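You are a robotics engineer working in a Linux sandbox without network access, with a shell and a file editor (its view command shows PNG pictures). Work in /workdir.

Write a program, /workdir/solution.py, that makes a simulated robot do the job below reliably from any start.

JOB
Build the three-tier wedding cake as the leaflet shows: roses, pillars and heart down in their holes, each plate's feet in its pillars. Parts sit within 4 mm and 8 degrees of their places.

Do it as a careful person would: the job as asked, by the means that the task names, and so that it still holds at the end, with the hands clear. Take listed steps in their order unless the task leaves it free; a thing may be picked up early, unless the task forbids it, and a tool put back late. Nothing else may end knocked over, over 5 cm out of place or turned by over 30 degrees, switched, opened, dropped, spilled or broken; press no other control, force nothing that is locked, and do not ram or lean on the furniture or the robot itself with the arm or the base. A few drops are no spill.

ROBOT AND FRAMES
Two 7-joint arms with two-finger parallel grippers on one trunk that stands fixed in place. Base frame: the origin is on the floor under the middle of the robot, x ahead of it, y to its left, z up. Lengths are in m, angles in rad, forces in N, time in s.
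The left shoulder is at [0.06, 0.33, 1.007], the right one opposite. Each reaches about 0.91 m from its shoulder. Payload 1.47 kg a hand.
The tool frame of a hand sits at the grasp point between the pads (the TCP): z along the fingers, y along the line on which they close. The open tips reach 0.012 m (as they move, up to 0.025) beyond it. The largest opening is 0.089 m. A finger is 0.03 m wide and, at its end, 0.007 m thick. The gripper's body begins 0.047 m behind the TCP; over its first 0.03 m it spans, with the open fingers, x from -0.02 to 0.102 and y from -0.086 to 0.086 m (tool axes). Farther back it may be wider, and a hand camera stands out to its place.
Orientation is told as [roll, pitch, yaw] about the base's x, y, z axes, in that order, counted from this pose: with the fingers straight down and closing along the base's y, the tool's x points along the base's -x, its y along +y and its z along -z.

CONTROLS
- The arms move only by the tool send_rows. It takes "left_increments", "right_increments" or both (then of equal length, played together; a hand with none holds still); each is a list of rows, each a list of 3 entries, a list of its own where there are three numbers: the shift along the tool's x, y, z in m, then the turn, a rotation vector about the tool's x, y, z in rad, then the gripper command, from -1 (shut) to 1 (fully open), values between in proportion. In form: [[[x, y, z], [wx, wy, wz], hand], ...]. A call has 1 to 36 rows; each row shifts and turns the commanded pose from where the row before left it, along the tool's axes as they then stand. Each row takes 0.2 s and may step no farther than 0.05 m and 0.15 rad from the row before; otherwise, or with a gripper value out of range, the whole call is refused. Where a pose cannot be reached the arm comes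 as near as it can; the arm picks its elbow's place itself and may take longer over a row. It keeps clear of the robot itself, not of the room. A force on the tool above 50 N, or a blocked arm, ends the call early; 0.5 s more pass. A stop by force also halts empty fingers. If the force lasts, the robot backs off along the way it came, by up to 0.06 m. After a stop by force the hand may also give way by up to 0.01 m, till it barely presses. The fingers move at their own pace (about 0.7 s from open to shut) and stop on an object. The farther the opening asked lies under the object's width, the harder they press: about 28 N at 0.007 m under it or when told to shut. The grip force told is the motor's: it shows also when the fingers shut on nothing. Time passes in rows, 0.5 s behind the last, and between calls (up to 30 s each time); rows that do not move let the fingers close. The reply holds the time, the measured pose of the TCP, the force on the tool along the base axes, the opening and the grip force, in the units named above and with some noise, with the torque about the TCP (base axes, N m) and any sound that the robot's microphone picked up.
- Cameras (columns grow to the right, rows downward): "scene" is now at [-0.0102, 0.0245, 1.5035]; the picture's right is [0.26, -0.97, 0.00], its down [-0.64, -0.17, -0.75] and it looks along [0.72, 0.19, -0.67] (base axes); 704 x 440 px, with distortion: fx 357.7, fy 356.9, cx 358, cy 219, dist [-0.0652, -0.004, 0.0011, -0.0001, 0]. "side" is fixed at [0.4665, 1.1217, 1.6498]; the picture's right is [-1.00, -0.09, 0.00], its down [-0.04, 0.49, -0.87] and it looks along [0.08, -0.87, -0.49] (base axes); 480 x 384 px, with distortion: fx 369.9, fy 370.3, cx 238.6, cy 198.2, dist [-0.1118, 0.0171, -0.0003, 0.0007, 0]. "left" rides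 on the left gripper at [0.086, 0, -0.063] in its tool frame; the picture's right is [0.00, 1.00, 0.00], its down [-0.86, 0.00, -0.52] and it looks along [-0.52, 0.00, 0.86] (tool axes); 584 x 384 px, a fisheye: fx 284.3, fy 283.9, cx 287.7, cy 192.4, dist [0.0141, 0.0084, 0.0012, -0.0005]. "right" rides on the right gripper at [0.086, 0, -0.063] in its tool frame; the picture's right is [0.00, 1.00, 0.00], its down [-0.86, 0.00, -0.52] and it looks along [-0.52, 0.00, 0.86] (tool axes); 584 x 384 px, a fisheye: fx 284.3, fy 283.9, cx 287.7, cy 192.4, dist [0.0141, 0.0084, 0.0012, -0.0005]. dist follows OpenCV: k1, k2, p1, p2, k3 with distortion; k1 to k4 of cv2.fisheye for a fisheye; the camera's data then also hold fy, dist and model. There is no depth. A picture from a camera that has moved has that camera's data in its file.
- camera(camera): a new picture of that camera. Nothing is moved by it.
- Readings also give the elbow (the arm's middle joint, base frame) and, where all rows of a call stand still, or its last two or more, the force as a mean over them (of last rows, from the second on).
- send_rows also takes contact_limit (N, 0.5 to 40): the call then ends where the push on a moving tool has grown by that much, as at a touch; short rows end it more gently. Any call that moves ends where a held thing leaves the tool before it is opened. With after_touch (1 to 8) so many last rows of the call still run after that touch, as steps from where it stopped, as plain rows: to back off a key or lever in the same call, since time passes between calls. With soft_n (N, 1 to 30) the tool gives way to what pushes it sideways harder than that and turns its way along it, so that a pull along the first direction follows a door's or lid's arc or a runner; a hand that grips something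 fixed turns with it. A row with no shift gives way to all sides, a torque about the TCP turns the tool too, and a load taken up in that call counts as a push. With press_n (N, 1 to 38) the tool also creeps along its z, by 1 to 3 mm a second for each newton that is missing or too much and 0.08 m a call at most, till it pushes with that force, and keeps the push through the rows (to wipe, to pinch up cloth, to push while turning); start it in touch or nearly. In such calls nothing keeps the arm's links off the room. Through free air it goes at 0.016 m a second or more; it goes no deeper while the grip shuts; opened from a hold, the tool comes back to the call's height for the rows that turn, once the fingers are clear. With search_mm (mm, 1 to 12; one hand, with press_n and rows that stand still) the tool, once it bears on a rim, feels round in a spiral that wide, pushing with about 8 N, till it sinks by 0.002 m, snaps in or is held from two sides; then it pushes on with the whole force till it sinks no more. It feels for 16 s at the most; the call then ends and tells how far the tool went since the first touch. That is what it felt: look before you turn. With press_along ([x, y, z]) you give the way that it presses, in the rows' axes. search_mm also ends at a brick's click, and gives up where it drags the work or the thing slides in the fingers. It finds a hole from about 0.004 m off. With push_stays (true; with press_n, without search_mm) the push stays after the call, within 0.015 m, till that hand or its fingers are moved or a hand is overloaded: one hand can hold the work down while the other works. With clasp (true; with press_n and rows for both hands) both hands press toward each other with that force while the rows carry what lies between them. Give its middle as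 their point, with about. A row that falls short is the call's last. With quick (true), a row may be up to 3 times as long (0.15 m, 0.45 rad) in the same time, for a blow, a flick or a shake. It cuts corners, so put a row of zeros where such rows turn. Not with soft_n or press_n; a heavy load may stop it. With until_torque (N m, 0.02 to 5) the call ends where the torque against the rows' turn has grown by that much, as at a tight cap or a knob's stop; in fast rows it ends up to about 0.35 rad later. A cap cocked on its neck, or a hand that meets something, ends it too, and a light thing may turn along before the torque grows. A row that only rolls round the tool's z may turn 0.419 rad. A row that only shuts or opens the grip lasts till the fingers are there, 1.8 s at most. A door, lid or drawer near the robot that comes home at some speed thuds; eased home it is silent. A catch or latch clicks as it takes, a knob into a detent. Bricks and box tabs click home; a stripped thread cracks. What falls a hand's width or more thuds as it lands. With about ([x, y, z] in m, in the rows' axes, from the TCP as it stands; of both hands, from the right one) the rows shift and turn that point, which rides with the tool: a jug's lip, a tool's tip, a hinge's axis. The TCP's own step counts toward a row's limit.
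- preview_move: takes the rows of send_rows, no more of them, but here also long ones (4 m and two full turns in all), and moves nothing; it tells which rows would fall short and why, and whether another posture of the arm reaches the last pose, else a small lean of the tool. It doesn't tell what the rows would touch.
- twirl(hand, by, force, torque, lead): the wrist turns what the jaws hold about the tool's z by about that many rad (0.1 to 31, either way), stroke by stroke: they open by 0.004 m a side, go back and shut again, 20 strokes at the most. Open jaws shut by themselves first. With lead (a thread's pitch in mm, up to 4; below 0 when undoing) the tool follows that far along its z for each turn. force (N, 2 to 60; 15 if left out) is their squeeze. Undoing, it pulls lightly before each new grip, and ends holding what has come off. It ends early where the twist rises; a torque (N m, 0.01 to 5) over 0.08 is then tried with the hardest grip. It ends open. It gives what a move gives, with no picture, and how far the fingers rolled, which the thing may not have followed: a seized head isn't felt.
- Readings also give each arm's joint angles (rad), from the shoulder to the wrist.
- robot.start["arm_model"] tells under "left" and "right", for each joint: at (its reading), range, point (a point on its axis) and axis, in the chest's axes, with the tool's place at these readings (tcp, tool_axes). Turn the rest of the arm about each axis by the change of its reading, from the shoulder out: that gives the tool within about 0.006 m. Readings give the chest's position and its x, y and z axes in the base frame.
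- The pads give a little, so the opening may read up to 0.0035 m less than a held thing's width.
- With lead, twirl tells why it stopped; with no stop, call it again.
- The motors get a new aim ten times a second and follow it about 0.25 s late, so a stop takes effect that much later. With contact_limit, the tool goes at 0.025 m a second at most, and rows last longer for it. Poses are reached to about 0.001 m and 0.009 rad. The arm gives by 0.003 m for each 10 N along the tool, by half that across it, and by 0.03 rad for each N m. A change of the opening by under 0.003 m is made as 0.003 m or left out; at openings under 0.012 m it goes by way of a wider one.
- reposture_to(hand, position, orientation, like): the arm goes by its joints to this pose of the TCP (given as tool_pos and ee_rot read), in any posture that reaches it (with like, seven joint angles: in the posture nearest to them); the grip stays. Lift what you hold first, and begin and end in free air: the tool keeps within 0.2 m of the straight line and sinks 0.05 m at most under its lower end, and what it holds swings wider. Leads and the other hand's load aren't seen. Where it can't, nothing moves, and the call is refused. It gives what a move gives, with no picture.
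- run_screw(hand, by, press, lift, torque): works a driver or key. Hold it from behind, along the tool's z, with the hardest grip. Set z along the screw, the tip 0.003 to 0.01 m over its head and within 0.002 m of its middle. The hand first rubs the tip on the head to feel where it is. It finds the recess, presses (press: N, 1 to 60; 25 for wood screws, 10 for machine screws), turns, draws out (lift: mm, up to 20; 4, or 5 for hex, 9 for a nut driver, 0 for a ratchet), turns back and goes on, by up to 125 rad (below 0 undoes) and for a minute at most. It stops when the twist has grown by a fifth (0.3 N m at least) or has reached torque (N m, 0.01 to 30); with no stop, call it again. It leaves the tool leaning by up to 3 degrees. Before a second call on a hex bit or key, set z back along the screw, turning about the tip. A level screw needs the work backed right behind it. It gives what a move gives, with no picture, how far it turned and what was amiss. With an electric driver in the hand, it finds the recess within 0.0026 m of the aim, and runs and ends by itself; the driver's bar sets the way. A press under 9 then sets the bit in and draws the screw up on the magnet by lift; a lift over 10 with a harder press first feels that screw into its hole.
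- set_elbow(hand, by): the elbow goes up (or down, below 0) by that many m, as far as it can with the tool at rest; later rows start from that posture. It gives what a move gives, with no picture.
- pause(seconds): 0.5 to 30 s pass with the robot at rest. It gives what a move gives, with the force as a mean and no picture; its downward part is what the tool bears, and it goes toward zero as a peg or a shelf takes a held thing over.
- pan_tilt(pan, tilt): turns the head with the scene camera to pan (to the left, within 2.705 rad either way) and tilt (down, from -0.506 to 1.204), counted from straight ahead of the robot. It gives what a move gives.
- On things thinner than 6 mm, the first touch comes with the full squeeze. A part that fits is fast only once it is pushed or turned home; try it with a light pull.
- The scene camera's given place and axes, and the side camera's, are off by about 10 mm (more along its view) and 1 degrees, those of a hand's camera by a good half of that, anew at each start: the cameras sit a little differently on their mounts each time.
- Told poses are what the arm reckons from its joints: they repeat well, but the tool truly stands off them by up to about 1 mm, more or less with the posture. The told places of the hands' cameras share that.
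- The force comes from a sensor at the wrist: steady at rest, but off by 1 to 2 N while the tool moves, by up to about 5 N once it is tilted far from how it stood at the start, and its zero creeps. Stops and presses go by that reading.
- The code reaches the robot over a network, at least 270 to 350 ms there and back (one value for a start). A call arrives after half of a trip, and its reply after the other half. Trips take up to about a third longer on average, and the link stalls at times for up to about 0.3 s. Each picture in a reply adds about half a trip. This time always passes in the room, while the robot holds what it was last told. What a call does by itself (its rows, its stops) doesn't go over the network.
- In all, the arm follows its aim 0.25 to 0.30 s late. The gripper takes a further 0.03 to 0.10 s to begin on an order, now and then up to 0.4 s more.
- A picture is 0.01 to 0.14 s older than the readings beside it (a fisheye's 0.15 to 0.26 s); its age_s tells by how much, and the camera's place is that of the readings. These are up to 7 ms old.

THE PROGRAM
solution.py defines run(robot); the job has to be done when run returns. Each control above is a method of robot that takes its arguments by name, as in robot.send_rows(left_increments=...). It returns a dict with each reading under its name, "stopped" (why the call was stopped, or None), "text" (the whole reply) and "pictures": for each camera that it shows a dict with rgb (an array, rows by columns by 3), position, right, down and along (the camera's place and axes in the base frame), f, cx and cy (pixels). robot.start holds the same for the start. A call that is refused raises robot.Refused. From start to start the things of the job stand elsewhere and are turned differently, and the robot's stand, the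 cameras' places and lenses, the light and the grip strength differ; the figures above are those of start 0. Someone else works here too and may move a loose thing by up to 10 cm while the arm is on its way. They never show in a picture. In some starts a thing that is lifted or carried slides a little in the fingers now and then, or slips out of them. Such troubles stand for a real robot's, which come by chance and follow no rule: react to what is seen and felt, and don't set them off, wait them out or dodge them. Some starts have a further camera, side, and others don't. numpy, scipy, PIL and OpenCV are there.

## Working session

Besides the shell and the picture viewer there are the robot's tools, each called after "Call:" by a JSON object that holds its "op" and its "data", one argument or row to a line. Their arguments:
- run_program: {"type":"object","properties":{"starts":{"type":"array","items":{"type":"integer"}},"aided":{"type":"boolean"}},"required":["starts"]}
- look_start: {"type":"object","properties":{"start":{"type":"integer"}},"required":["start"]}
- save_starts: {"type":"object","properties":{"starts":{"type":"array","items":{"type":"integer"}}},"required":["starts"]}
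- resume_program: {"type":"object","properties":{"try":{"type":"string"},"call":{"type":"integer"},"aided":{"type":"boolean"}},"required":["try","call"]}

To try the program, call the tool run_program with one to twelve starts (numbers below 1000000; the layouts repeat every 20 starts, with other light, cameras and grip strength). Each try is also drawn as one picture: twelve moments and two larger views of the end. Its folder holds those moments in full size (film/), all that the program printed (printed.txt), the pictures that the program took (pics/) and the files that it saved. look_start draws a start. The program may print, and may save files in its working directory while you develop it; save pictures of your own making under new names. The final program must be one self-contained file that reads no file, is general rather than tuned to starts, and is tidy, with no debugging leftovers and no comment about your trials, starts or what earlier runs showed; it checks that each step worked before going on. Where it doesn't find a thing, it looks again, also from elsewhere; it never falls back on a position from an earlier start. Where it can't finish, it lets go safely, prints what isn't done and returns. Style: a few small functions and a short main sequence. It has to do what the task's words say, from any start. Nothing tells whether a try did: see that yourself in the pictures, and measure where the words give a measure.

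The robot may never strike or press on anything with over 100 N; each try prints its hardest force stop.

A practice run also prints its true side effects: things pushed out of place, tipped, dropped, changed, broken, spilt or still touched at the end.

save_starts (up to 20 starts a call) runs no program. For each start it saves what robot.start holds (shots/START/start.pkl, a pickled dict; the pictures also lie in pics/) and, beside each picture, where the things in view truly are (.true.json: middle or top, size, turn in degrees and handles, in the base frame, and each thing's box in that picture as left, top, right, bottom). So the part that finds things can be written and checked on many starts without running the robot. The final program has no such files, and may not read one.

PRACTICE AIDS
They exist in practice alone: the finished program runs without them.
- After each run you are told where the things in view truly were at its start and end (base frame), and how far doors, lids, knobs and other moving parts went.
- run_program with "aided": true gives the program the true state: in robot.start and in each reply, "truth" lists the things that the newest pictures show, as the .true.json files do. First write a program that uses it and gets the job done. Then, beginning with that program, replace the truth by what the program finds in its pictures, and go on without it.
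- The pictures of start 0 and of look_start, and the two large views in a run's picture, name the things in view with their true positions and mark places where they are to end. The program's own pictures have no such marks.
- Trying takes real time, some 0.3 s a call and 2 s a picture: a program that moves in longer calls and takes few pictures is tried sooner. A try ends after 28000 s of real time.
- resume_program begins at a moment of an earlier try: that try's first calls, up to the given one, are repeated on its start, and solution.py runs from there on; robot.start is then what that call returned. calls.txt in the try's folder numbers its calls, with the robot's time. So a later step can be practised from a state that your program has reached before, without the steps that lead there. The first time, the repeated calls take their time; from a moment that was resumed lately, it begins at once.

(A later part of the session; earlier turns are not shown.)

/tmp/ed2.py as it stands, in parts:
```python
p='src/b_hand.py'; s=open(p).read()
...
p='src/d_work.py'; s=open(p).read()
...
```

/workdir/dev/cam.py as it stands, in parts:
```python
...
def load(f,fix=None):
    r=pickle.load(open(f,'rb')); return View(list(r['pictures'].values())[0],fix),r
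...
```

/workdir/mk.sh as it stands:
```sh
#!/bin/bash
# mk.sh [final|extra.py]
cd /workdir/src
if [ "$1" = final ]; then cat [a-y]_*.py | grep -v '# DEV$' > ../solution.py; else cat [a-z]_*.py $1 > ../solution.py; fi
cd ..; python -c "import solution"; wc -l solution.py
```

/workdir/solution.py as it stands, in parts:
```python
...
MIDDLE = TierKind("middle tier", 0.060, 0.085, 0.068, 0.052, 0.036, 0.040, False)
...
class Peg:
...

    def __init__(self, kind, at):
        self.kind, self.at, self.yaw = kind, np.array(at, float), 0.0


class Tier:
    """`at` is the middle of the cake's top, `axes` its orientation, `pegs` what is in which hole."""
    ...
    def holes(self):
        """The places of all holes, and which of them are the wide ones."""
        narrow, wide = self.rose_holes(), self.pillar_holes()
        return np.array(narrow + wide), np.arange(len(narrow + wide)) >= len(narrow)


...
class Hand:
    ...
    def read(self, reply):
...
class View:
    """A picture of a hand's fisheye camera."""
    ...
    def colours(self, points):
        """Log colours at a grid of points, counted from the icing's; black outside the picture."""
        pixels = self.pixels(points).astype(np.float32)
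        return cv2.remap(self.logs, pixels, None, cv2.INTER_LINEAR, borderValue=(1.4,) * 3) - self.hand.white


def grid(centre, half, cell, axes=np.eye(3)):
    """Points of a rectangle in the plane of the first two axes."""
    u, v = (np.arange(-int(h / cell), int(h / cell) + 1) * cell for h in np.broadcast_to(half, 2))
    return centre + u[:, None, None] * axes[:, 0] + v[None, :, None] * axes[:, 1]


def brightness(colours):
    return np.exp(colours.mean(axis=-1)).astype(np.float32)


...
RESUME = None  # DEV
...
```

```bash
cd /workdir && ./mk.sh final && python - <<'E'
import ast,re,collections
s=open('solution.py').read(); t=ast.parse(s)
defs=[n.name for n in ast.walk(t) if isinstance(n,(ast.FunctionDef,ast.ClassDef))]
defs+=[x.id for n in t.body if isinstance(n,ast.Assign) for tg in n.targets for x in ast.walk(tg) if isinstance(x,ast.Name)]
defs+=[a.asname or a.name for n in t.body if isinstance(n,(ast.Import,ast.ImportFrom)) for a in n.names]
print('unused:',[d for d in defs if len(re.findall(r'\b%s\b'%d,s))<2 and d not in('run','__init__')])
print('long:',[i for i,l in enumerate(s.split('\n'),1) if len(l)>120])
print('leftovers:',re.findall(r'\b(?:log|keep|checkpoint|pickle|open|truth|RESUME)\(',s))
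print('longest funcs:',sorted(((n.end_lineno-n.lineno+1,n.name) for n in ast.walk(t) if isinstance(n,ast.FunctionDef)),reverse=True)[:6])
for n in ast.walk(t):
    if isinstance(n,ast.FunctionDef):
        names=collections.Counter(x.id for x in ast.walk(n) if isinstance(x,ast.Name) and isinstance(x.ctx,ast.Load))
        for x in ast.walk(n):
            nm=x.id if isinstance(x,ast.Name) and isinstance(x.ctx,ast.Store) else x.arg if isinstance(x,ast.arg) else None
            if nm and nm not in('_','self') and not names[nm]: print('unused local',n.name,nm)
print(repr(s[-120:]))
E
grep -n "#" solution.py | grep -v "# ----" | cut -c1-160
```

```text
1270 solution.py
unused: []
long: []
leftovers: ['log(']
longest funcs: [(22, 'place_tier'), (21, 'route'), (19, 'seat_tier'), (19, 'search_tier'), (19, 'follow'), (19, 'find_tiers')]
's trouble:\n            print("Trouble:", trouble)\n        finally:\n            withdraw(robot, hands)\n    report(scene)\n'
15:# A peg is anything that stands in a hole. Its heights count from the surface it stands on.
25:# Radii of the plate, the cake, the rings of rose holes and pillar holes, and the riser it waits on.
36:ROSE_BULGE = np.array([0.0, 0.1, 0.0])  # a bloom's outline is lopsided by this share of its radius
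37:USUAL_WORK_HEIGHT = 0.82  # only starts the search; the true height is measured
140:                if tier.handled and not tier.placed:  # it may lean on any side of its riser
160:JOINT_STRIDES = (0.6, 0.7), (0.1, 0.2), (0.04, 0.1)  # shorter moves by the joints keep nearer to the straight way
191:    PULL = np.array([0.2, 0.2, 0.2, 0.2, 1.0, 0.2, 0.2])  # toward the liked posture; the forearm's roll matters most
217:        roll = 0.8 * abs(axes[2, 1])  # with one finger over the other, this keeps the wrist's motor off the table
250:        self.mount = np.zeros(6)  # the camera's shift and turn from where it is told to be
251:        self.offset = np.zeros(3)  # brings this arm's readings into the scene's frame
252:        self.white = np.zeros(3)  # the colour of icing in this camera
293:        place, axes = self.goal  # rows are relative, so the goal is drawn to the readings lest it drift
368:        self.move(target)  # even where nothing is left to go, this lets the arm stop swaying
748:        bottom.settle(tier)  # it was moved since the other hand saw it
801:PEG_AHEAD = 0.011  # a peg is held this far ahead of the TCP, at the fingers' lowest corner
972:LIFT = 0.05  # how far a tier is lifted before it is carried
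973:HOVER = 0.012  # how far over its seat a tier is lined up
982:    BITE = 0.027  # how far the lower finger's inner edge reaches past the rim
994:        self.lean = self.slide = self.push = self.swing = 0.0  # of the plate, and of the fingers on the plate
1136:    if kind is MIDDLE or rim.bite < rim.BITE:  # the first pinch is too small for the weight
1197:        elif short > FOOT_LENGTH - 0.001:  # the feet stand on the pillars' rims, which tells their height
```

```bash
cd /workdir && grep -n "log(" solution.py; cp solution.py dev/final_b.py && mkdir -p dev/src_058 && cp src/[a-ez]_*.py dev/src_058/ && md5sum solution.py
```

```text
408:        self.logs = np.log(picture["rgb"].astype(np.float32) + 4)
650d5e96f0f13fa94d6ac85597501eea  solution.py
```

Call:
{"op": "run_program", "data": {
  "starts": [123450,77731,905312,4573,60014,318895,2716,840077,15558,666699,31020,471105]
}}

```text
start 123450: the program ran to its end; ended at 1016 s after 598 calls; force stops 0; side effects: none; picture: runs/058_start123450/film.png
truly, at the start (base frame, m): bottom cake tier middle [0.781, 0.055, 0.779], turned -89.0 degrees; pink sugar rose middle [0.637, -0.353, 0.762], turned -89.0 degrees; pink sugar rose middle [0.636, -0.293, 0.762], turned -89.0 degrees; pink sugar rose middle [0.636, -0.233, 0.762], turned -89.0 degrees; pink sugar rose middle [0.635, -0.173, 0.762], turned -89.0 degrees; large red sugar rose middle [0.634, -0.113, 0.765], turned -89.0 degrees; long pillar middle [0.683, 0.228, 0.783], turned -89.0 degrees; long pillar middle [0.682, 0.29, 0.783], turned -89.0 degrees; long pillar middle [0.681, 0.352, 0.783], turned -89.0 degrees; long pillar middle [0.68, 0.414, 0.783], turned -89.0 degrees; middle cake tier middle [0.822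, 0.32, 0.79], turned -89.0 degrees; small yellow sugar rose middle [0.707, -0.352, 0.76], turned -89.0 degrees; small yellow sugar rose middle [0.706, -0.292, 0.76], turned -89.0 degrees; small yellow sugar rose middle [0.706, -0.232, 0.76], turned -89.0 degrees; small yellow sugar rose middle [0.705, -0.172, 0.76], turned -89.0 degrees; short pillar middle [0.618, 0.227, 0.773], turned -89.0 degrees
truly, at the end (base frame, m): bottom cake tier middle [0.781, 0.055, 0.779], turned -89.0 degrees; pink sugar rose middle [0.702, 0.053, 0.822], turned -57.0 degrees; pink sugar rose middle [0.782, -0.024, 0.822], turned -68.0 degrees; pink sugar rose middle [0.779, 0.134, 0.822], turned -69.0 degrees; pink sugar rose middle [0.86, 0.057, 0.822], turned -65.0 degrees; large red sugar rose middle [0.781, 0.055, 0.825], turned -81.0 degrees; long pillar middle [0.818, 0.019, 0.843], turned -116.0 degrees; long pillar middle [0.817, 0.093, 0.843], turned -109.0 degrees; long pillar middle [0.745, 0.018, 0.843], turned -123.0 degrees; long pillar middle [0.744, 0.092, 0.843], turned -126.0 degrees; middle cake tier middle [0.781, 0.056, 0.913], turned -89.0 degrees; small yellow sugar rose middle [0.728, 0.056, 0.945], turned -56.0 degrees; small yellow sugar rose middle [0.781, 0.005, 0.945], turned -67.0 degrees; small yellow sugar rose middle [0.779, 0.109, 0.945], turned -69.0 degrees; small yellow sugar rose middle [0.833, 0.057, 0.945], turned -95.0 degrees; short pillar middle [0.806, 0.031, 0.958], turned -73.0 degrees
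Trouble: the bottom tier's holes are not where they were
Trouble: the middle tier's holes are not where they were
Trouble: the middle tier's holes are not where they were
Trouble: the middle tier's holes are not where they were
Trouble: the middle tier's holes are not where they were
Trouble: the middle tier's holes are not where they were
Not in place: 1 x heart, 3 x short pillar, top tier

start 77731: the program ran to its end; ended at 794 s after 430 calls; force stops 0; side effects: none; picture: runs/058_start77731/film.png
truly, at the start (base frame, m): bottom cake tier middle [0.778, 0.051, 0.779], turned -91.0 degrees; pink sugar rose middle [0.625, -0.353, 0.762], turned -91.0 degrees; pink sugar rose middle [0.625, -0.293, 0.762], turned -91.0 degrees; pink sugar rose middle [0.626, -0.233, 0.762], turned -91.0 degrees; pink sugar rose middle [0.626, -0.173, 0.762], turned -91.0 degrees; large red sugar rose middle [0.627, -0.113, 0.765], turned -91.0 degrees; long pillar middle [0.685, 0.227, 0.783], turned -91.0 degrees; long pillar middle [0.686, 0.289, 0.783], turned -91.0 degrees; long pillar middle [0.686, 0.351, 0.783], turned -91.0 degrees; long pillar middle [0.687, 0.413, 0.783], turned -91.0 degrees; middle cake tier middle [0.826, 0.315, 0.79], turned -91.0 degrees; small yellow sugar rose middle [0.695, -0.354, 0.76], turned -91.0 degrees; small yellow sugar rose middle [0.695, -0.294, 0.76], turned -91.0 degrees; small yellow sugar rose middle [0.696, -0.234, 0.76], turned -91.0 degrees; small yellow sugar rose middle [0.696, -0.174, 0.76], turned -91.0 degrees; short pillar middle [0.62, 0.227, 0.773], turned -91.0 degrees
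truly, at the end (base frame, m): bottom cake tier middle [0.778, 0.051, 0.779], turned -91.0 degrees; pink sugar rose middle [0.7, 0.052, 0.822], turned -58.0 degrees; pink sugar rose middle [0.778, -0.028, 0.822], turned -71.0 degrees; pink sugar rose middle [0.779, 0.13, 0.822], turned -68.0 degrees; pink sugar rose middle [0.858, 0.05, 0.822], turned -122.0 degrees; large red sugar rose middle [0.778, 0.051, 0.825], turned -83.0 degrees; long pillar middle [0.815, 0.014, 0.843], turned -109.0 degrees; long pillar middle [0.816, 0.088, 0.843], turned -111.0 degrees; long pillar middle [0.741, 0.015, 0.843], turned -127.0 degrees; long pillar middle [0.742, 0.088, 0.843], turned -118.0 degrees; middle cake tier middle [0.779, 0.051, 0.913], turned -90.0 degrees; small yellow sugar rose middle [0.727, 0.051, 0.945], turned -58.0 degrees; small yellow sugar rose middle [0.779, 0.0, 0.945], turned -70.0 degrees; small yellow sugar rose middle [0.779, 0.103, 0.945], turned -68.0 degrees; short pillar middle [0.804, 0.025, 0.958], turned -84.0 degrees; short pillar middle [0.805, 0.076, 0.958], turned -104.0 degrees
The cake is built.

start 905312: the program ran to its end; ended at 738 s after 434 calls; force stops 0; side effects: none; picture: runs/058_start905312/film.png
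truly, at the start (base frame, m): bottom cake tier middle [0.782, 0.041, 0.779], turned -92.0 degrees; pink sugar rose middle [0.62, -0.359, 0.762], turned -92.0 degrees; pink sugar rose middle [0.621, -0.299, 0.762], turned -92.0 degrees; pink sugar rose middle [0.623, -0.239, 0.762], turned -92.0 degrees; pink sugar rose middle [0.625, -0.179, 0.762], turned -92.0 degrees; large red sugar rose middle [0.627, -0.119, 0.765], turned -92.0 degrees; long pillar middle [0.693, 0.219, 0.783], turned -92.0 degrees; long pillar middle [0.695, 0.281, 0.783], turned -92.0 degrees; long pillar middle [0.697, 0.343, 0.783], turned -92.0 degrees; long pillar middle [0.699, 0.405, 0.783], turned -92.0 degrees; middle cake tier middle [0.836, 0.304, 0.79], turned -92.0 degrees; small yellow sugar rose middle [0.69, -0.361, 0.76], turned -92.0 degrees; small yellow sugar rose middle [0.691, -0.301, 0.76], turned -92.0 degrees; small yellow sugar rose middle [0.693, -0.241, 0.76], turned -92.0 degrees; small yellow sugar rose middle [0.695, -0.181, 0.76], turned -92.0 degrees; short pillar middle [0.628, 0.221, 0.773], turned -92.0 degrees
truly, at the end (base frame, m): bottom cake tier middle [0.782, 0.041, 0.779], turned -92.0 degrees; pink sugar rose middle [0.703, 0.044, 0.822], turned -58.0 degrees; pink sugar rose middle [0.78, -0.037, 0.822], turned -73.0 degrees; pink sugar rose middle [0.784, 0.121, 0.822], turned -71.0 degrees; pink sugar rose middle [0.862, 0.039, 0.822], turned -104.0 degrees; large red sugar rose middle [0.782, 0.042, 0.825], turned -84.0 degrees; long pillar middle [0.818, 0.003, 0.843], turned -105.0 degrees; long pillar middle [0.821, 0.076, 0.843], turned -99.0 degrees; long pillar middle [0.745, 0.006, 0.843], turned -119.0 degrees; long pillar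 middle [0.747, 0.079, 0.843], turned -119.0 degrees; middle cake tier middle [0.782, 0.041, 0.913], turned -93.0 degrees; small yellow sugar rose middle [0.73, 0.044, 0.945], turned -60.0 degrees; small yellow sugar rose middle [0.78, -0.01, 0.945], turned -71.0 degrees; small yellow sugar rose middle [0.785, 0.094, 0.945], turned -72.0 degrees; short pillar middle [0.807, 0.015, 0.958], turned -73.0 degrees; short pillar middle [0.809, 0.066, 0.958], turned -106.0 degrees
The cake is built.

start 4573: the program ran to its end; ended at 768 s after 434 calls; force stops 0; side effects: none; picture: runs/058_start4573/film.png
truly, at the start (base frame, m): bottom cake tier middle [0.78, 0.03, 0.779], turned -89.0 degrees; pink sugar rose middle [0.638, -0.378, 0.762], turned -89.0 degrees; pink sugar rose middle [0.637, -0.318, 0.762], turned -89.0 degrees; pink sugar rose middle [0.636, -0.258, 0.762], turned -89.0 degrees; pink sugar rose middle [0.634, -0.198, 0.762], turned -89.0 degrees; large red sugar rose middle [0.633, -0.138, 0.765], turned -89.0 degrees; long pillar middle [0.681, 0.203, 0.783], turned -89.0 degrees; long pillar middle [0.68, 0.265, 0.783], turned -89.0 degrees; long pillar middle [0.679, 0.327, 0.783], turned -89.0 degrees; long pillar middle [0.678, 0.389, 0.783], turned -89.0 degrees; middle cake tier middle [0.82, 0.296, 0.79], turned -89.0 degrees; small yellow sugar rose middle [0.708, -0.377, 0.76], turned -89.0 degrees; small yellow sugar rose middle [0.707, -0.317, 0.76], turned -89.0 degrees; small yellow sugar rose middle [0.706, -0.257, 0.76], turned -89.0 degrees; small yellow sugar rose middle [0.704, -0.197, 0.76], turned -89.0 degrees; short pillar middle [0.616, 0.202, 0.773], turned -89.0 degrees
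truly, at the end (base frame, m): bottom cake tier middle [0.78, 0.03, 0.779], turned -89.0 degrees; pink sugar rose middle [0.701, 0.028, 0.822], turned -53.0 degrees; pink sugar rose middle [0.782, -0.05, 0.822], turned -69.0 degrees; pink sugar rose middle [0.778, 0.108, 0.822], turned -66.0 degrees; pink sugar rose middle [0.859, 0.032, 0.822], turned -81.0 degrees; large red sugar rose middle [0.78, 0.029, 0.825], turned -82.0 degrees; long pillar middle [0.818, -0.007, 0.843], turned -113.0 degrees; long pillar middle [0.816, 0.067, 0.843], turned -108.0 degrees; long pillar middle [0.744, -0.008, 0.843], turned -115.0 degrees; long pillar middle [0.743, 0.065, 0.843], turned -115.0 degrees; middle cake tier middle [0.781, 0.028, 0.913], turned -89.0 degrees; small yellow sugar rose middle [0.729, 0.027, 0.945], turned -53.0 degrees; small yellow sugar rose middle [0.781, -0.024, 0.945], turned -67.0 degrees; small yellow sugar rose middle [0.78, 0.08, 0.945], turned -65.0 degrees; small yellow sugar rose middle [0.833, 0.029, 0.945], turned -103.0 degrees; short pillar middle [0.807, 0.003, 0.958], turned -87.0 degrees
The cake is built.

start 60014: the program ran to its end; ended at 730 s after 434 calls; force stops 0; side effects: none; picture: runs/058_start60014/film.png
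truly, at the start (base frame, m): bottom cake tier middle [0.783, 0.045, 0.779], turned -92.0 degrees; pink sugar rose middle [0.616, -0.353, 0.762], turned -92.0 degrees; pink sugar rose middle [0.618, -0.293, 0.762], turned -92.0 degrees; pink sugar rose middle [0.621, -0.233, 0.762], turned -92.0 degrees; pink sugar rose middle [0.623, -0.173, 0.762], turned -92.0 degrees; large red sugar rose middle [0.626, -0.113, 0.765], turned -92.0 degrees; long pillar middle [0.696, 0.224, 0.783], turned -92.0 degrees; long pillar middle [0.698, 0.286, 0.783], turned -92.0 degrees; long pillar middle [0.701, 0.348, 0.783], turned -92.0 degrees; long pillar middle [0.704, 0.41, 0.783], turned -92.0 degrees; middle cake tier middle [0.839, 0.308, 0.79], turned -92.0 degrees; small yellow sugar rose middle [0.686, -0.356, 0.76], turned -92.0 degrees; small yellow sugar rose middle [0.688, -0.296, 0.76], turned -92.0 degrees; small yellow sugar rose middle [0.691, -0.236, 0.76], turned -92.0 degrees; small yellow sugar rose middle [0.693, -0.176, 0.76], turned -92.0 degrees; short pillar middle [0.631, 0.227, 0.773], turned -92.0 degrees
truly, at the end (base frame, m): bottom cake tier middle [0.783, 0.045, 0.779], turned -92.0 degrees; pink sugar rose middle [0.705, 0.048, 0.822], turned -60.0 degrees; pink sugar rose middle [0.78, -0.034, 0.822], turned -78.0 degrees; pink sugar rose middle [0.787, 0.123, 0.822], turned -72.0 degrees; pink sugar rose middle [0.863, 0.042, 0.822], turned -79.0 degrees; large red sugar rose middle [0.784, 0.045, 0.825], turned -85.0 degrees; long pillar middle [0.819, 0.007, 0.843], turned -105.0 degrees; long pillar middle [0.822, 0.081, 0.843], turned -106.0 degrees; long pillar middle [0.745, 0.01, 0.843], turned -119.0 degrees; long pillar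 middle [0.748, 0.084, 0.843], turned -120.0 degrees; middle cake tier middle [0.784, 0.045, 0.913], turned -92.0 degrees; small yellow sugar rose middle [0.733, 0.046, 0.945], turned -61.0 degrees; small yellow sugar rose middle [0.783, -0.007, 0.945], turned -72.0 degrees; small yellow sugar rose middle [0.786, 0.096, 0.945], turned -75.0 degrees; short pillar middle [0.809, 0.018, 0.958], turned -92.0 degrees; short pillar middle [0.811, 0.069, 0.958], turned -107.0 degrees
The cake is built.

start 318895: the program ran to its end; ended at 740 s after 435 calls; force stops 0; side effects: none; picture: runs/058_start318895/film.png
truly, at the start (base frame, m): bottom cake tier middle [0.775, 0.021, 0.779], turned -91.0 degrees; pink sugar rose middle [0.615, -0.38, 0.762], turned -91.0 degrees; pink sugar rose middle [0.617, -0.32, 0.762], turned -91.0 degrees; pink sugar rose middle [0.618, -0.26, 0.762], turned -91.0 degrees; pink sugar rose middle [0.62, -0.2, 0.762], turned -91.0 degrees; large red sugar rose middle [0.621, -0.14, 0.765], turned -91.0 degrees; long pillar middle [0.685, 0.198, 0.783], turned -91.0 degrees; long pillar middle [0.686, 0.26, 0.783], turned -91.0 degrees; long pillar middle [0.688, 0.322, 0.783], turned -91.0 degrees; long pillar middle [0.69, 0.384, 0.783], turned -91.0 degrees; middle cake tier middle [0.827, 0.285, 0.79], turned -91.0 degrees; small yellow sugar rose middle [0.685, -0.382, 0.76], turned -91.0 degrees; small yellow sugar rose middle [0.687, -0.322, 0.76], turned -91.0 degrees; small yellow sugar rose middle [0.688, -0.262, 0.76], turned -91.0 degrees; small yellow sugar rose middle [0.69, -0.202, 0.76], turned -91.0 degrees; short pillar middle [0.62, 0.2, 0.773], turned -91.0 degrees
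truly, at the end (base frame, m): bottom cake tier middle [0.775, 0.021, 0.779], turned -91.0 degrees; pink sugar rose middle [0.696, 0.024, 0.822], turned -57.0 degrees; pink sugar rose middle [0.773, -0.057, 0.822], turned -71.0 degrees; pink sugar rose middle [0.777, 0.1, 0.822], turned -69.0 degrees; pink sugar rose middle [0.854, 0.019, 0.822], turned -80.0 degrees; large red sugar rose middle [0.775, 0.022, 0.825], turned -81.0 degrees; long pillar middle [0.812, -0.016, 0.843], turned -117.0 degrees; long pillar middle [0.814, 0.057, 0.843], turned -111.0 degrees; long pillar middle [0.738, -0.014, 0.843], turned -119.0 degrees; long pillar middle [0.74, 0.059, 0.843], turned -119.0 degrees; middle cake tier middle [0.775, 0.022, 0.913], turned -91.0 degrees; small yellow sugar rose middle [0.723, 0.024, 0.945], turned -56.0 degrees; small yellow sugar rose middle [0.774, -0.029, 0.945], turned -69.0 degrees; small yellow sugar rose middle [0.776, 0.074, 0.945], turned -70.0 degrees; short pillar middle [0.801, -0.004, 0.958], turned -77.0 degrees; short pillar middle [0.802, 0.047, 0.958], turned -97.0 degrees
The cake is built.

start 2716: the program ran to its end; ended at 830 s after 454 calls; force stops 0; side effects: none; picture: runs/058_start2716/film.png
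truly, at the start (base frame, m): bottom cake tier middle [0.786, 0.042, 0.779], turned -90.0 degrees; pink sugar rose middle [0.639, -0.364, 0.762], turned -90.0 degrees; pink sugar rose middle [0.639, -0.304, 0.762], turned -90.0 degrees; pink sugar rose middle [0.638, -0.244, 0.762], turned -90.0 degrees; pink sugar rose middle [0.638, -0.184, 0.762], turned -90.0 degrees; large red sugar rose middle [0.637, -0.124, 0.765], turned -90.0 degrees; long pillar middle [0.689, 0.216, 0.783], turned -90.0 degrees; long pillar middle [0.689, 0.278, 0.783], turned -90.0 degrees; long pillar middle [0.688, 0.34, 0.783], turned -90.0 degrees; long pillar middle [0.688, 0.402, 0.783], turned -90.0 degrees; middle cake tier middle [0.829, 0.308, 0.79], turned -90.0 degrees; small yellow sugar rose middle [0.709, -0.363, 0.76], turned -90.0 degrees; small yellow sugar rose middle [0.709, -0.303, 0.76], turned -90.0 degrees; small yellow sugar rose middle [0.708, -0.243, 0.76], turned -90.0 degrees; small yellow sugar rose middle [0.708, -0.183, 0.76], turned -90.0 degrees; short pillar middle [0.624, 0.216, 0.773], turned -90.0 degrees
truly, at the end (base frame, m): bottom cake tier middle [0.786, 0.042, 0.779], turned -90.0 degrees; pink sugar rose middle [0.706, 0.042, 0.822], turned -56.0 degrees; pink sugar rose middle [0.786, -0.036, 0.822], turned -70.0 degrees; pink sugar rose middle [0.786, 0.122, 0.822], turned -67.0 degrees; pink sugar rose middle [0.865, 0.043, 0.822], turned -97.0 degrees; large red sugar rose middle [0.786, 0.043, 0.825], turned -81.0 degrees; long pillar middle [0.823, 0.005, 0.843], turned -114.0 degrees; long pillar middle [0.823, 0.079, 0.843], turned -109.0 degrees; long pillar middle [0.75, 0.005, 0.843], turned -116.0 degrees; long pillar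 middle [0.749, 0.078, 0.843], turned -116.0 degrees; middle cake tier middle [0.786, 0.041, 0.913], turned -89.0 degrees; small yellow sugar rose middle [0.734, 0.041, 0.945], turned -58.0 degrees; small yellow sugar rose middle [0.787, -0.011, 0.945], turned -68.0 degrees; small yellow sugar rose middle [0.785, 0.094, 0.945], turned -70.0 degrees; small yellow sugar rose middle [0.838, 0.042, 0.945], turned -88.0 degrees; short pillar middle [0.813, 0.015, 0.958], turned -74.0 degrees
The cake is built.

start 840077: the program ran to its end; ended at 776 s after 429 calls; force stops 0; side effects: none; picture: runs/058_start840077/film.png
truly, at the start (base frame, m): bottom cake tier middle [0.785, 0.027, 0.779], turned -91.0 degrees; pink sugar rose middle [0.628, -0.375, 0.762], turned -91.0 degrees; pink sugar rose middle [0.629, -0.315, 0.762], turned -91.0 degrees; pink sugar rose middle [0.63, -0.255, 0.762], turned -91.0 degrees; pink sugar rose middle [0.631, -0.195, 0.762], turned -91.0 degrees; large red sugar rose middle [0.632, -0.135, 0.765], turned -91.0 degrees; long pillar middle [0.694, 0.204, 0.783], turned -91.0 degrees; long pillar middle [0.695, 0.266, 0.783], turned -91.0 degrees; long pillar middle [0.696, 0.328, 0.783], turned -91.0 degrees; long pillar middle [0.697, 0.39, 0.783], turned -91.0 degrees; middle cake tier middle [0.835, 0.291, 0.79], turned -91.0 degrees; small yellow sugar rose middle [0.698, -0.377, 0.76], turned -91.0 degrees; small yellow sugar rose middle [0.699, -0.317, 0.76], turned -91.0 degrees; small yellow sugar rose middle [0.7, -0.257, 0.76], turned -91.0 degrees; small yellow sugar rose middle [0.701, -0.197, 0.76], turned -91.0 degrees; short pillar middle [0.629, 0.205, 0.773], turned -91.0 degrees
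truly, at the end (base frame, m): bottom cake tier middle [0.785, 0.027, 0.779], turned -91.0 degrees; pink sugar rose middle [0.706, 0.029, 0.822], turned -57.0 degrees; pink sugar rose middle [0.784, -0.051, 0.822], turned -71.0 degrees; pink sugar rose middle [0.787, 0.107, 0.822], turned -70.0 degrees; pink sugar rose middle [0.865, 0.026, 0.822], turned -80.0 degrees; large red sugar rose middle [0.785, 0.028, 0.825], turned -83.0 degrees; long pillar middle [0.822, -0.011, 0.843], turned -116.0 degrees; long pillar middle [0.823, 0.063, 0.843], turned -111.0 degrees; long pillar middle [0.748, -0.01, 0.843], turned -117.0 degrees; long pillar middle [0.749, 0.064, 0.843], turned -118.0 degrees; middle cake tier middle [0.786, 0.026, 0.913], turned -90.0 degrees; small yellow sugar rose middle [0.733, 0.027, 0.945], turned -58.0 degrees; small yellow sugar rose middle [0.786, -0.025, 0.945], turned -70.0 degrees; small yellow sugar rose middle [0.785, 0.079, 0.945], turned -71.0 degrees; short pillar middle [0.811, 0.0, 0.958], turned -76.0 degrees; short pillar middle [0.812, 0.051, 0.958], turned -96.0 degrees
The cake is built.

start 15558: the program ran to its end; ended at 788 s after 438 calls; force stops 0; side effects: none; picture: runs/058_start15558/film.png
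truly, at the start (base frame, m): bottom cake tier middle [0.777, 0.035, 0.779], turned -90.0 degrees; pink sugar rose middle [0.627, -0.37, 0.762], turned -90.0 degrees; pink sugar rose middle [0.627, -0.31, 0.762], turned -90.0 degrees; pink sugar rose middle [0.627, -0.25, 0.762], turned -90.0 degrees; pink sugar rose middle [0.627, -0.19, 0.762], turned -90.0 degrees; large red sugar rose middle [0.627, -0.13, 0.765], turned -90.0 degrees; long pillar middle [0.682, 0.21, 0.783], turned -90.0 degrees; long pillar middle [0.682, 0.272, 0.783], turned -90.0 degrees; long pillar middle [0.682, 0.334, 0.783], turned -90.0 degrees; long pillar middle [0.682, 0.396, 0.783], turned -90.0 degrees; middle cake tier middle [0.822, 0.3, 0.79], turned -90.0 degrees; small yellow sugar rose middle [0.697, -0.37, 0.76], turned -90.0 degrees; small yellow sugar rose middle [0.697, -0.31, 0.76], turned -90.0 degrees; small yellow sugar rose middle [0.697, -0.25, 0.76], turned -90.0 degrees; small yellow sugar rose middle [0.697, -0.19, 0.76], turned -90.0 degrees; short pillar middle [0.617, 0.21, 0.773], turned -90.0 degrees
truly, at the end (base frame, m): bottom cake tier middle [0.777, 0.035, 0.779], turned -90.0 degrees; pink sugar rose middle [0.698, 0.034, 0.822], turned -57.0 degrees; pink sugar rose middle [0.778, -0.045, 0.822], turned -71.0 degrees; pink sugar rose middle [0.778, 0.113, 0.822], turned -68.0 degrees; pink sugar rose middle [0.856, 0.035, 0.822], turned -86.0 degrees; large red sugar rose middle [0.777, 0.034, 0.825], turned -80.0 degrees; long pillar middle [0.814, -0.002, 0.843], turned -98.0 degrees; long pillar middle [0.814, 0.072, 0.843], turned -110.0 degrees; long pillar middle [0.741, -0.002, 0.843], turned -116.0 degrees; long pillar middle [0.741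, 0.071, 0.843], turned -118.0 degrees; middle cake tier middle [0.778, 0.034, 0.913], turned -90.0 degrees; small yellow sugar rose middle [0.727, 0.034, 0.945], turned -69.0 degrees; small yellow sugar rose middle [0.779, -0.018, 0.945], turned -70.0 degrees; small yellow sugar rose middle [0.779, 0.085, 0.945], turned -70.0 degrees; short pillar middle [0.804, 0.008, 0.958], turned -72.0 degrees; short pillar middle [0.803, 0.059, 0.958], turned -94.0 degrees
The cake is built.

start 666699: the program ran to its end; ended at 838 s after 483 calls; force stops 0; side effects: none; picture: runs/058_start666699/film.png
truly, at the start (base frame, m): bottom cake tier middle [0.774, 0.04, 0.779], turned -90.0 degrees; pink sugar rose middle [0.622, -0.364, 0.762], turned -90.0 degrees; pink sugar rose middle [0.622, -0.304, 0.762], turned -90.0 degrees; pink sugar rose middle [0.623, -0.244, 0.762], turned -90.0 degrees; pink sugar rose middle [0.623, -0.184, 0.762], turned -90.0 degrees; large red sugar rose middle [0.623, -0.124, 0.765], turned -90.0 degrees; long pillar middle [0.68, 0.216, 0.783], turned -90.0 degrees; long pillar middle [0.681, 0.278, 0.783], turned -90.0 degrees; long pillar middle [0.681, 0.34, 0.783], turned -90.0 degrees; long pillar middle [0.681, 0.402, 0.783], turned -90.0 degrees; middle cake tier middle [0.821, 0.305, 0.79], turned -90.0 degrees; small yellow sugar rose middle [0.692, -0.365, 0.76], turned -90.0 degrees; small yellow sugar rose middle [0.692, -0.305, 0.76], turned -90.0 degrees; small yellow sugar rose middle [0.693, -0.245, 0.76], turned -90.0 degrees; small yellow sugar rose middle [0.693, -0.185, 0.76], turned -90.0 degrees; short pillar middle [0.615, 0.216, 0.773], turned -90.0 degrees
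truly, at the end (base frame, m): bottom cake tier middle [0.774, 0.04, 0.779], turned -90.0 degrees; pink sugar rose middle [0.696, 0.041, 0.822], turned -57.0 degrees; pink sugar rose middle [0.774, -0.038, 0.822], turned -70.0 degrees; pink sugar rose middle [0.775, 0.119, 0.822], turned -68.0 degrees; pink sugar rose middle [0.854, 0.04, 0.822], turned -80.0 degrees; large red sugar rose middle [0.774, 0.04, 0.825], turned -82.0 degrees; long pillar middle [0.811, 0.003, 0.843], turned -97.0 degrees; long pillar middle [0.812, 0.077, 0.843], turned -97.0 degrees; long pillar middle [0.738, 0.003, 0.843], turned -117.0 degrees; long pillar middle [0.738, 0.077, 0.843], turned -118.0 degrees; middle cake tier middle [0.775, 0.039, 0.913], turned -90.0 degrees; small yellow sugar rose middle [0.724, 0.04, 0.945], turned -58.0 degrees; small yellow sugar rose middle [0.776, -0.012, 0.945], turned -69.0 degrees; small yellow sugar rose middle [0.776, 0.092, 0.945], turned -68.0 degrees; short pillar middle [0.802, 0.013, 0.958], turned -75.0 degrees; short pillar middle [0.802, 0.064, 0.958], turned -98.0 degrees
The cake is built.

start 31020: the program ran to its end; ended at 743 s after 434 calls; force stops 0; side effects: none; picture: runs/058_start31020/film.png
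truly, at the start (base frame, m): bottom cake tier middle [0.777, 0.056, 0.779], turned -90.0 degrees; pink sugar rose middle [0.626, -0.348, 0.762], turned -90.0 degrees; pink sugar rose middle [0.626, -0.288, 0.762], turned -90.0 degrees; pink sugar rose middle [0.626, -0.228, 0.762], turned -90.0 degrees; pink sugar rose middle [0.627, -0.168, 0.762], turned -90.0 degrees; large red sugar rose middle [0.627, -0.108, 0.765], turned -90.0 degrees; long pillar middle [0.683, 0.232, 0.783], turned -90.0 degrees; long pillar middle [0.683, 0.294, 0.783], turned -90.0 degrees; long pillar middle [0.683, 0.356, 0.783], turned -90.0 degrees; long pillar middle [0.683, 0.418, 0.783], turned -90.0 degrees; middle cake tier middle [0.823, 0.321, 0.79], turned -90.0 degrees; small yellow sugar rose middle [0.696, -0.348, 0.76], turned -90.0 degrees; small yellow sugar rose middle [0.696, -0.288, 0.76], turned -90.0 degrees; small yellow sugar rose middle [0.696, -0.228, 0.76], turned -90.0 degrees; small yellow sugar rose middle [0.697, -0.168, 0.76], turned -90.0 degrees; short pillar middle [0.618, 0.232, 0.773], turned -90.0 degrees
truly, at the end (base frame, m): bottom cake tier middle [0.777, 0.056, 0.779], turned -90.0 degrees; pink sugar rose middle [0.699, 0.057, 0.822], turned -56.0 degrees; pink sugar rose middle [0.778, -0.022, 0.822], turned -71.0 degrees; pink sugar rose middle [0.778, 0.136, 0.822], turned -68.0 degrees; long pillar middle [0.814, 0.02, 0.843], turned -102.0 degrees; long pillar middle [0.815, 0.093, 0.843], turned -98.0 degrees; long pillar middle [0.741, 0.02, 0.843], turned -117.0 degrees; long pillar middle [0.741, 0.093, 0.843], turned -118.0 degrees; middle cake tier middle [0.777, 0.057, 0.913], turned -90.0 degrees; small yellow sugar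 rose middle [0.726, 0.057, 0.945], turned -58.0 degrees; small yellow sugar rose middle [0.778, 0.005, 0.945], turned -70.0 degrees; small yellow sugar rose middle [0.778, 0.109, 0.945], turned -73.0 degrees; short pillar middle [0.752, 0.031, 0.958], turned -129.0 degrees; short pillar middle [0.752, 0.082, 0.958], turned -104.0 degrees; top cake tier middle [0.778, 0.055, 1.015], turned -90.0 degrees; gold heart topper middle [0.778, 0.055, 1.062], turned -90.0 degrees
The cake is built.

start 471105: the program ran to its end; ended at 874 s after 495 calls; force stops 0; side effects: none; picture: runs/058_start471105/film.png
truly, at the start (base frame, m): bottom cake tier middle [0.777, 0.035, 0.779], turned -90.0 degrees; pink sugar rose middle [0.627, -0.37, 0.762], turned -90.0 degrees; pink sugar rose middle [0.627, -0.31, 0.762], turned -90.0 degrees; pink sugar rose middle [0.627, -0.25, 0.762], turned -90.0 degrees; pink sugar rose middle [0.627, -0.19, 0.762], turned -90.0 degrees; large red sugar rose middle [0.627, -0.13, 0.765], turned -90.0 degrees; long pillar middle [0.682, 0.21, 0.783], turned -90.0 degrees; long pillar middle [0.682, 0.272, 0.783], turned -90.0 degrees; long pillar middle [0.682, 0.334, 0.783], turned -90.0 degrees; long pillar middle [0.682, 0.396, 0.783], turned -90.0 degrees; middle cake tier middle [0.822, 0.3, 0.79], turned -90.0 degrees; small yellow sugar rose middle [0.697, -0.37, 0.76], turned -90.0 degrees; small yellow sugar rose middle [0.697, -0.31, 0.76], turned -90.0 degrees; small yellow sugar rose middle [0.697, -0.25, 0.76], turned -90.0 degrees; small yellow sugar rose middle [0.697, -0.19, 0.76], turned -90.0 degrees; short pillar middle [0.617, 0.21, 0.773], turned -90.0 degrees
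truly, at the end (base frame, m): bottom cake tier middle [0.777, 0.035, 0.779], turned -90.0 degrees; pink sugar rose middle [0.699, 0.034, 0.822], turned -56.0 degrees; pink sugar rose middle [0.777, -0.044, 0.822], turned -71.0 degrees; pink sugar rose middle [0.777, 0.114, 0.822], turned -67.0 degrees; pink sugar rose middle [0.856, 0.035, 0.822], turned -98.0 degrees; large red sugar rose middle [0.778, 0.035, 0.825], turned -82.0 degrees; long pillar middle [0.814, -0.002, 0.843], turned -119.0 degrees; long pillar middle [0.814, 0.072, 0.843], turned -109.0 degrees; long pillar middle [0.741, -0.002, 0.843], turned -116.0 degrees; long pillar middle [0.741, 0.072, 0.843], turned -117.0 degrees; middle cake tier middle [0.778, 0.035, 0.913], turned -90.0 degrees; small yellow sugar rose middle [0.726, 0.035, 0.945], turned -54.0 degrees; small yellow sugar rose middle [0.778, -0.016, 0.945], turned -69.0 degrees; small yellow sugar rose middle [0.778, 0.088, 0.945], turned -68.0 degrees; short pillar middle [0.803, 0.009, 0.958], turned -77.0 degrees; short pillar middle [0.804, 0.06, 0.958], turned -97.0 degrees
Trouble: the middle tier is not held firmly
The cake is built.
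```

```bash
cd /workdir && python - <<'E'
import glob,cv2,numpy as np,json
d='runs/058_start123450/'
fs=sorted(glob.glob(d+'pics/*.png')); print(len(fs)); print(' '.join(f.split('/')[-1][:-4] for f in fs[-60:]))
E
grep -n camera runs/058_start123450/calls.txt | wc -l
```

```text
112
285_left 290_left 294_left 300_left 305_left 312_right 313_left 332_right 334_right 339_right 341_right 350_right 358_right 365_right 369_right 377_right 384_right 388_right 395_right 400_right 404_right 410_right 416_right 424_left 431_left 449_left 452_left 455_left 461_right 464_right 467_right 473_left 481_left 486_left 490_left 496_left 514_left 517_left 520_left 525_right 529_right 532_right 538_left 545_left 563_left 566_left 569_left 574_right 577_right 580_right 587_left 594_left 611_left 614_left 618_left 623_right 626_right 629_right 635_left 642_left
108
```

```bash
cd /workdir && python - <<'E'
import glob,cv2,numpy as np,json
d='runs/058_start123450/pics/'
t=[]
for n in ('431_left','481_left','496_left','545_left'):
    im=cv2.imread(d+n+'.png'); cv2.putText(im,n,(4,18),0,0.6,(0,255,255),2); t.append(im)
cv2.imwrite('dev/m.png',np.vstack([np.hstack(t[:2]),np.hstack(t[2:])]))
E
```

```text
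(no output)
```

View /workdir/dev/m.png

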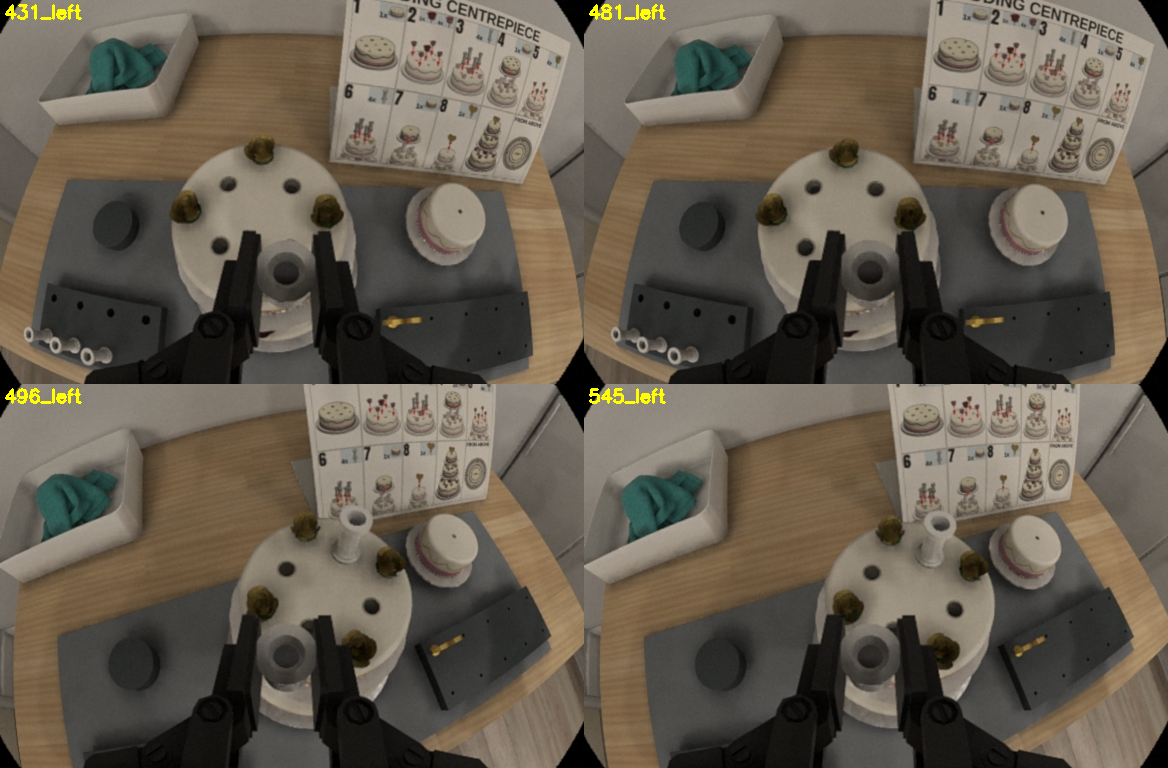

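```bash
cd /workdir && cat runs/058_start123450/pics/496_left.json | tr -d ' \n' | cut -c1-600; echo; cat > dev/pic.py <<'E'
import sys,json,cv2,numpy as np,types
sys.path.insert(0,'/workdir')
from solution import *
def load_pic(run,name,mount=np.zeros(6)):
    d=json.load(open(f'/workdir/runs/{run}/pics/{name}.json')); p={k:(np.array(v) if isinstance(v,list) else v) for k,v in d.items()}
    p['rgb']=cv2.imread(f'/workdir/runs/{run}/pics/{name}.png')[...,::-1].copy()
    h=types.SimpleNamespace(pose=None,mount=mount,offset=np.zeros(3),white=np.zeros(3))
    return View(p,h)
def spots(view,points):
    cell = norm(points[1, 0] - points[0, 0])
    image = brightness(view.colours(points))
    kernel = np.ones((int(0.02 / cell) | 1,) * 2)
    ground = cv2.morphologyEx(cv2.GaussianBlur(image, (0, 0), 0.0005 / cell), cv2.MORPH_CLOSE, kernel)
    excess = 0.78 - image / ground
    count, labels, stats, _ = cv2.connectedComponentsWithStats((excess > 0).astype(np.uint8))
    for label in range(1, count):
        left, top, width, height, area = stats[label]; window = np.s_[top:top + height, left:left + width]
        diameter = 2 * cell * np.sqrt(area / np.pi)
        if 0.004<diameter<0.02: yield points[window][labels[window]==label].mean(0), diameter, width/height, area/width/height, ground[window].min()/np.percentile(ground,95), (image/ground)[window].min()
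if __name__=='__main__':
    np.set_printoptions(precision=4,suppress=True)
    tier=Tier(MIDDLE,[0.781,0.056,0.946],radians(1))
    for n in ('431_left','481_left','496_left'):
        v=load_pic('058_start123450',n); H=tier.holes()[0]
        for p,*r in spots(v,grid(tier.at,0.074,0.0004)):
            i=norm(H-p,axis=1).argmin(); print(n,i,((p-H[i])*1e3).round(1)[:2],np.round(r,4))
E
python dev/pic.py
```

```text
{"position":[0.7086,0.1121,1.1433],"right":[-0.3159,-0.9488,-0.0007],"down":[-0.8535,0.2844,-0.4367],"along":[0.4145,-0.1374,-0.8996],"f":284.3,"cx":287.7,"cy":192.4,"fy":283.9,"dist":[0.0141,0.0084,0.0012,-0.0005],"model":"fisheye","age_s":0.184}

431_left 6 [-47.3 -44.4] [0.0054 2.4444 0.7121 0.1733 0.3201]
431_left 2 [-18.9 -15.6] [0.0094 2.5625 0.6555 0.5304 0.5518]
431_left 2 [-18.2  38.9] [0.0083 0.9565 0.6739 0.733  0.505 ]
431_left 5 [-45.5  39.4] [0.0112 3.7333 0.7321 0.4273 0.465 ]
431_left 2 [-7.3  1.6] [0.0064 0.3235 0.5401 0.1936 0.6514]
431_left 6 [-29.   -6.9] [0.0165 1.0462 0.3027 0.3659 0.2158]
431_left 2 [-1.5 -9.5] [0.0069 0.4222 0.2737 0.4139 0.6716]
431_left 2 [4.4 0.8] [0.0058 0.3846 0.6308 0.1936 0.6094]
431_left 3 [-33.2 -21.2] [0.0045 0.0976 0.6159 0.7995 0.6277]
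431_left 3 [-35.  -11.5] [0.0054 1.6154 0.5165 0.1875 0.5905]
431_left 5 [ 1.5 -0.5] [0.0143 1.0286 0.8008 0.922  0.16  ]
431_left 1 [-13.7  17.4] [0.012  0.7273 0.8889 0.6052 0.5486]
431_left 3 [ 14.8 -18.6] [0.0145 0.25   0.4844 0.6292 0.2386]
431_left 7 [ 0.6 -1.2] [0.0145 1.     0.7971 0.8852 0.1529]
431_left 4 [ 1.3 -1.4] [0.0145 0.973  0.7793 0.9449 0.1832]
431_left 7 [ 31.4 -45. ] [0.0071 1.     0.6125 0.8876 0.6094]
431_left 7 [ 39.9 -47.4] [0.0063 0.2812 0.6771 0.9215 0.5841]
481_left 6 [-47.7 -45.3] [0.004  2.4286 0.6723 0.1654 0.4208]
481_left 2 [-19.4 -13.2] [0.0072 1.9231 0.7723 0.7976 0.5342]
481_left 2 [-18.3  40.2] [0.0081 1.     0.6674 0.733  0.5193]
481_left 5 [-45.6  40.2] [0.0105 3.375  0.6296 0.4479 0.4243]
481_left 2 [-0.4  2. ] [0.0102 0.2344 0.5323 0.1906 0.6208]
481_left 6 [-29.   -7.1] [0.0153 1.2034 0.2755 0.3537 0.1983]
481_left 2 [-0.3 -8.4] [0.0062 0.2683 0.4235 0.3626 0.6645]
481_left 6 [-16.    1.7] [0.0182 1.0444 0.7716 0.4624 0.1983]
481_left 3 [-33.3 -21.3] [0.0043 0.0851 0.4787 0.6694 0.6229]
481_left 5 [ 0.7 -0.3] [0.0145 1.027  0.7368 0.8835 0.1486]
481_left 6 [-3.2  1. ] [0.0082 3.1538 0.6248 0.5972 0.6549]
481_left 1 [-15.3  17.5] [0.0125 0.6667 0.8889 0.6207 0.4818]
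481_left 3 [ 12.8 -18.6] [0.0139 0.2584 0.4636 0.6456 0.3942]
481_left 1 [25.2 15.9] [0.0121 0.8421 0.588  0.6587 0.6746]
481_left 7 [-0.4 -0.7] [0.0146 1.     0.7604 0.8895 0.1917]
481_left 4 [ 0.3 -1.1] [0.0145 1.0278 0.7725 0.9427 0.155 ]
481_left 7 [ 32.8 -45.1] [0.0063 1.0588 0.634  0.8621 0.6195]
481_left 7 [ 41.2 -47.6] [0.0056 0.2414 0.7537 0.9265 0.5884]
496_left 6 [-42.4 -28.3] [0.0191 2.6667 0.6136 0.3872 0.1766]
496_left 2 [-18.2 -31.7] [0.0102 1.5833 0.5559 0.4208 0.3927]
496_left 2 [-19.   -1.8] [0.0049 2.8182 0.349  0.9757 0.6996]
496_left 2 [-20.4  31.8] [0.0042 2.0909 0.3478 0.1841 0.3831]
496_left 2 [-18.7  38.6] [0.0051 0.5    0.65   0.3831 0.4064]
496_left 6 [-0.  -0.1] [0.0145 1.0278 0.777  0.896  0.1279]
496_left 1 [25.3 18. ] [0.0118 0.5094 0.478  0.6331 0.5379]
496_left 7 [3.3 6.9] [0.0128 0.4769 0.4    0.7393 0.555 ]
496_left 3 [ 20.8 -18. ] [0.0097 0.6579 0.4832 0.426  0.5677]
496_left 4 [ 0.3 -1.1] [0.0145 1.     0.7568 0.8081 0.1906]
496_left 3 [35.1 -8.1] [0.0094 0.6579 0.4547 0.5291 0.5142]
496_left 7 [ 27.5 -25.4] [0.0163 1.1282 0.764  0.9892 0.3276]
496_left 7 [ 29.6 -45.3] [0.0092 0.6897 0.7172 0.9676 0.4797]
496_left 0 [ 14.  -35.3] [0.01   0.7941 0.5316 0.8567 0.5707]
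496_left 0 [ 19.9 -42.9] [0.0053 1.4545 0.7784 1.0008 0.5936]
```

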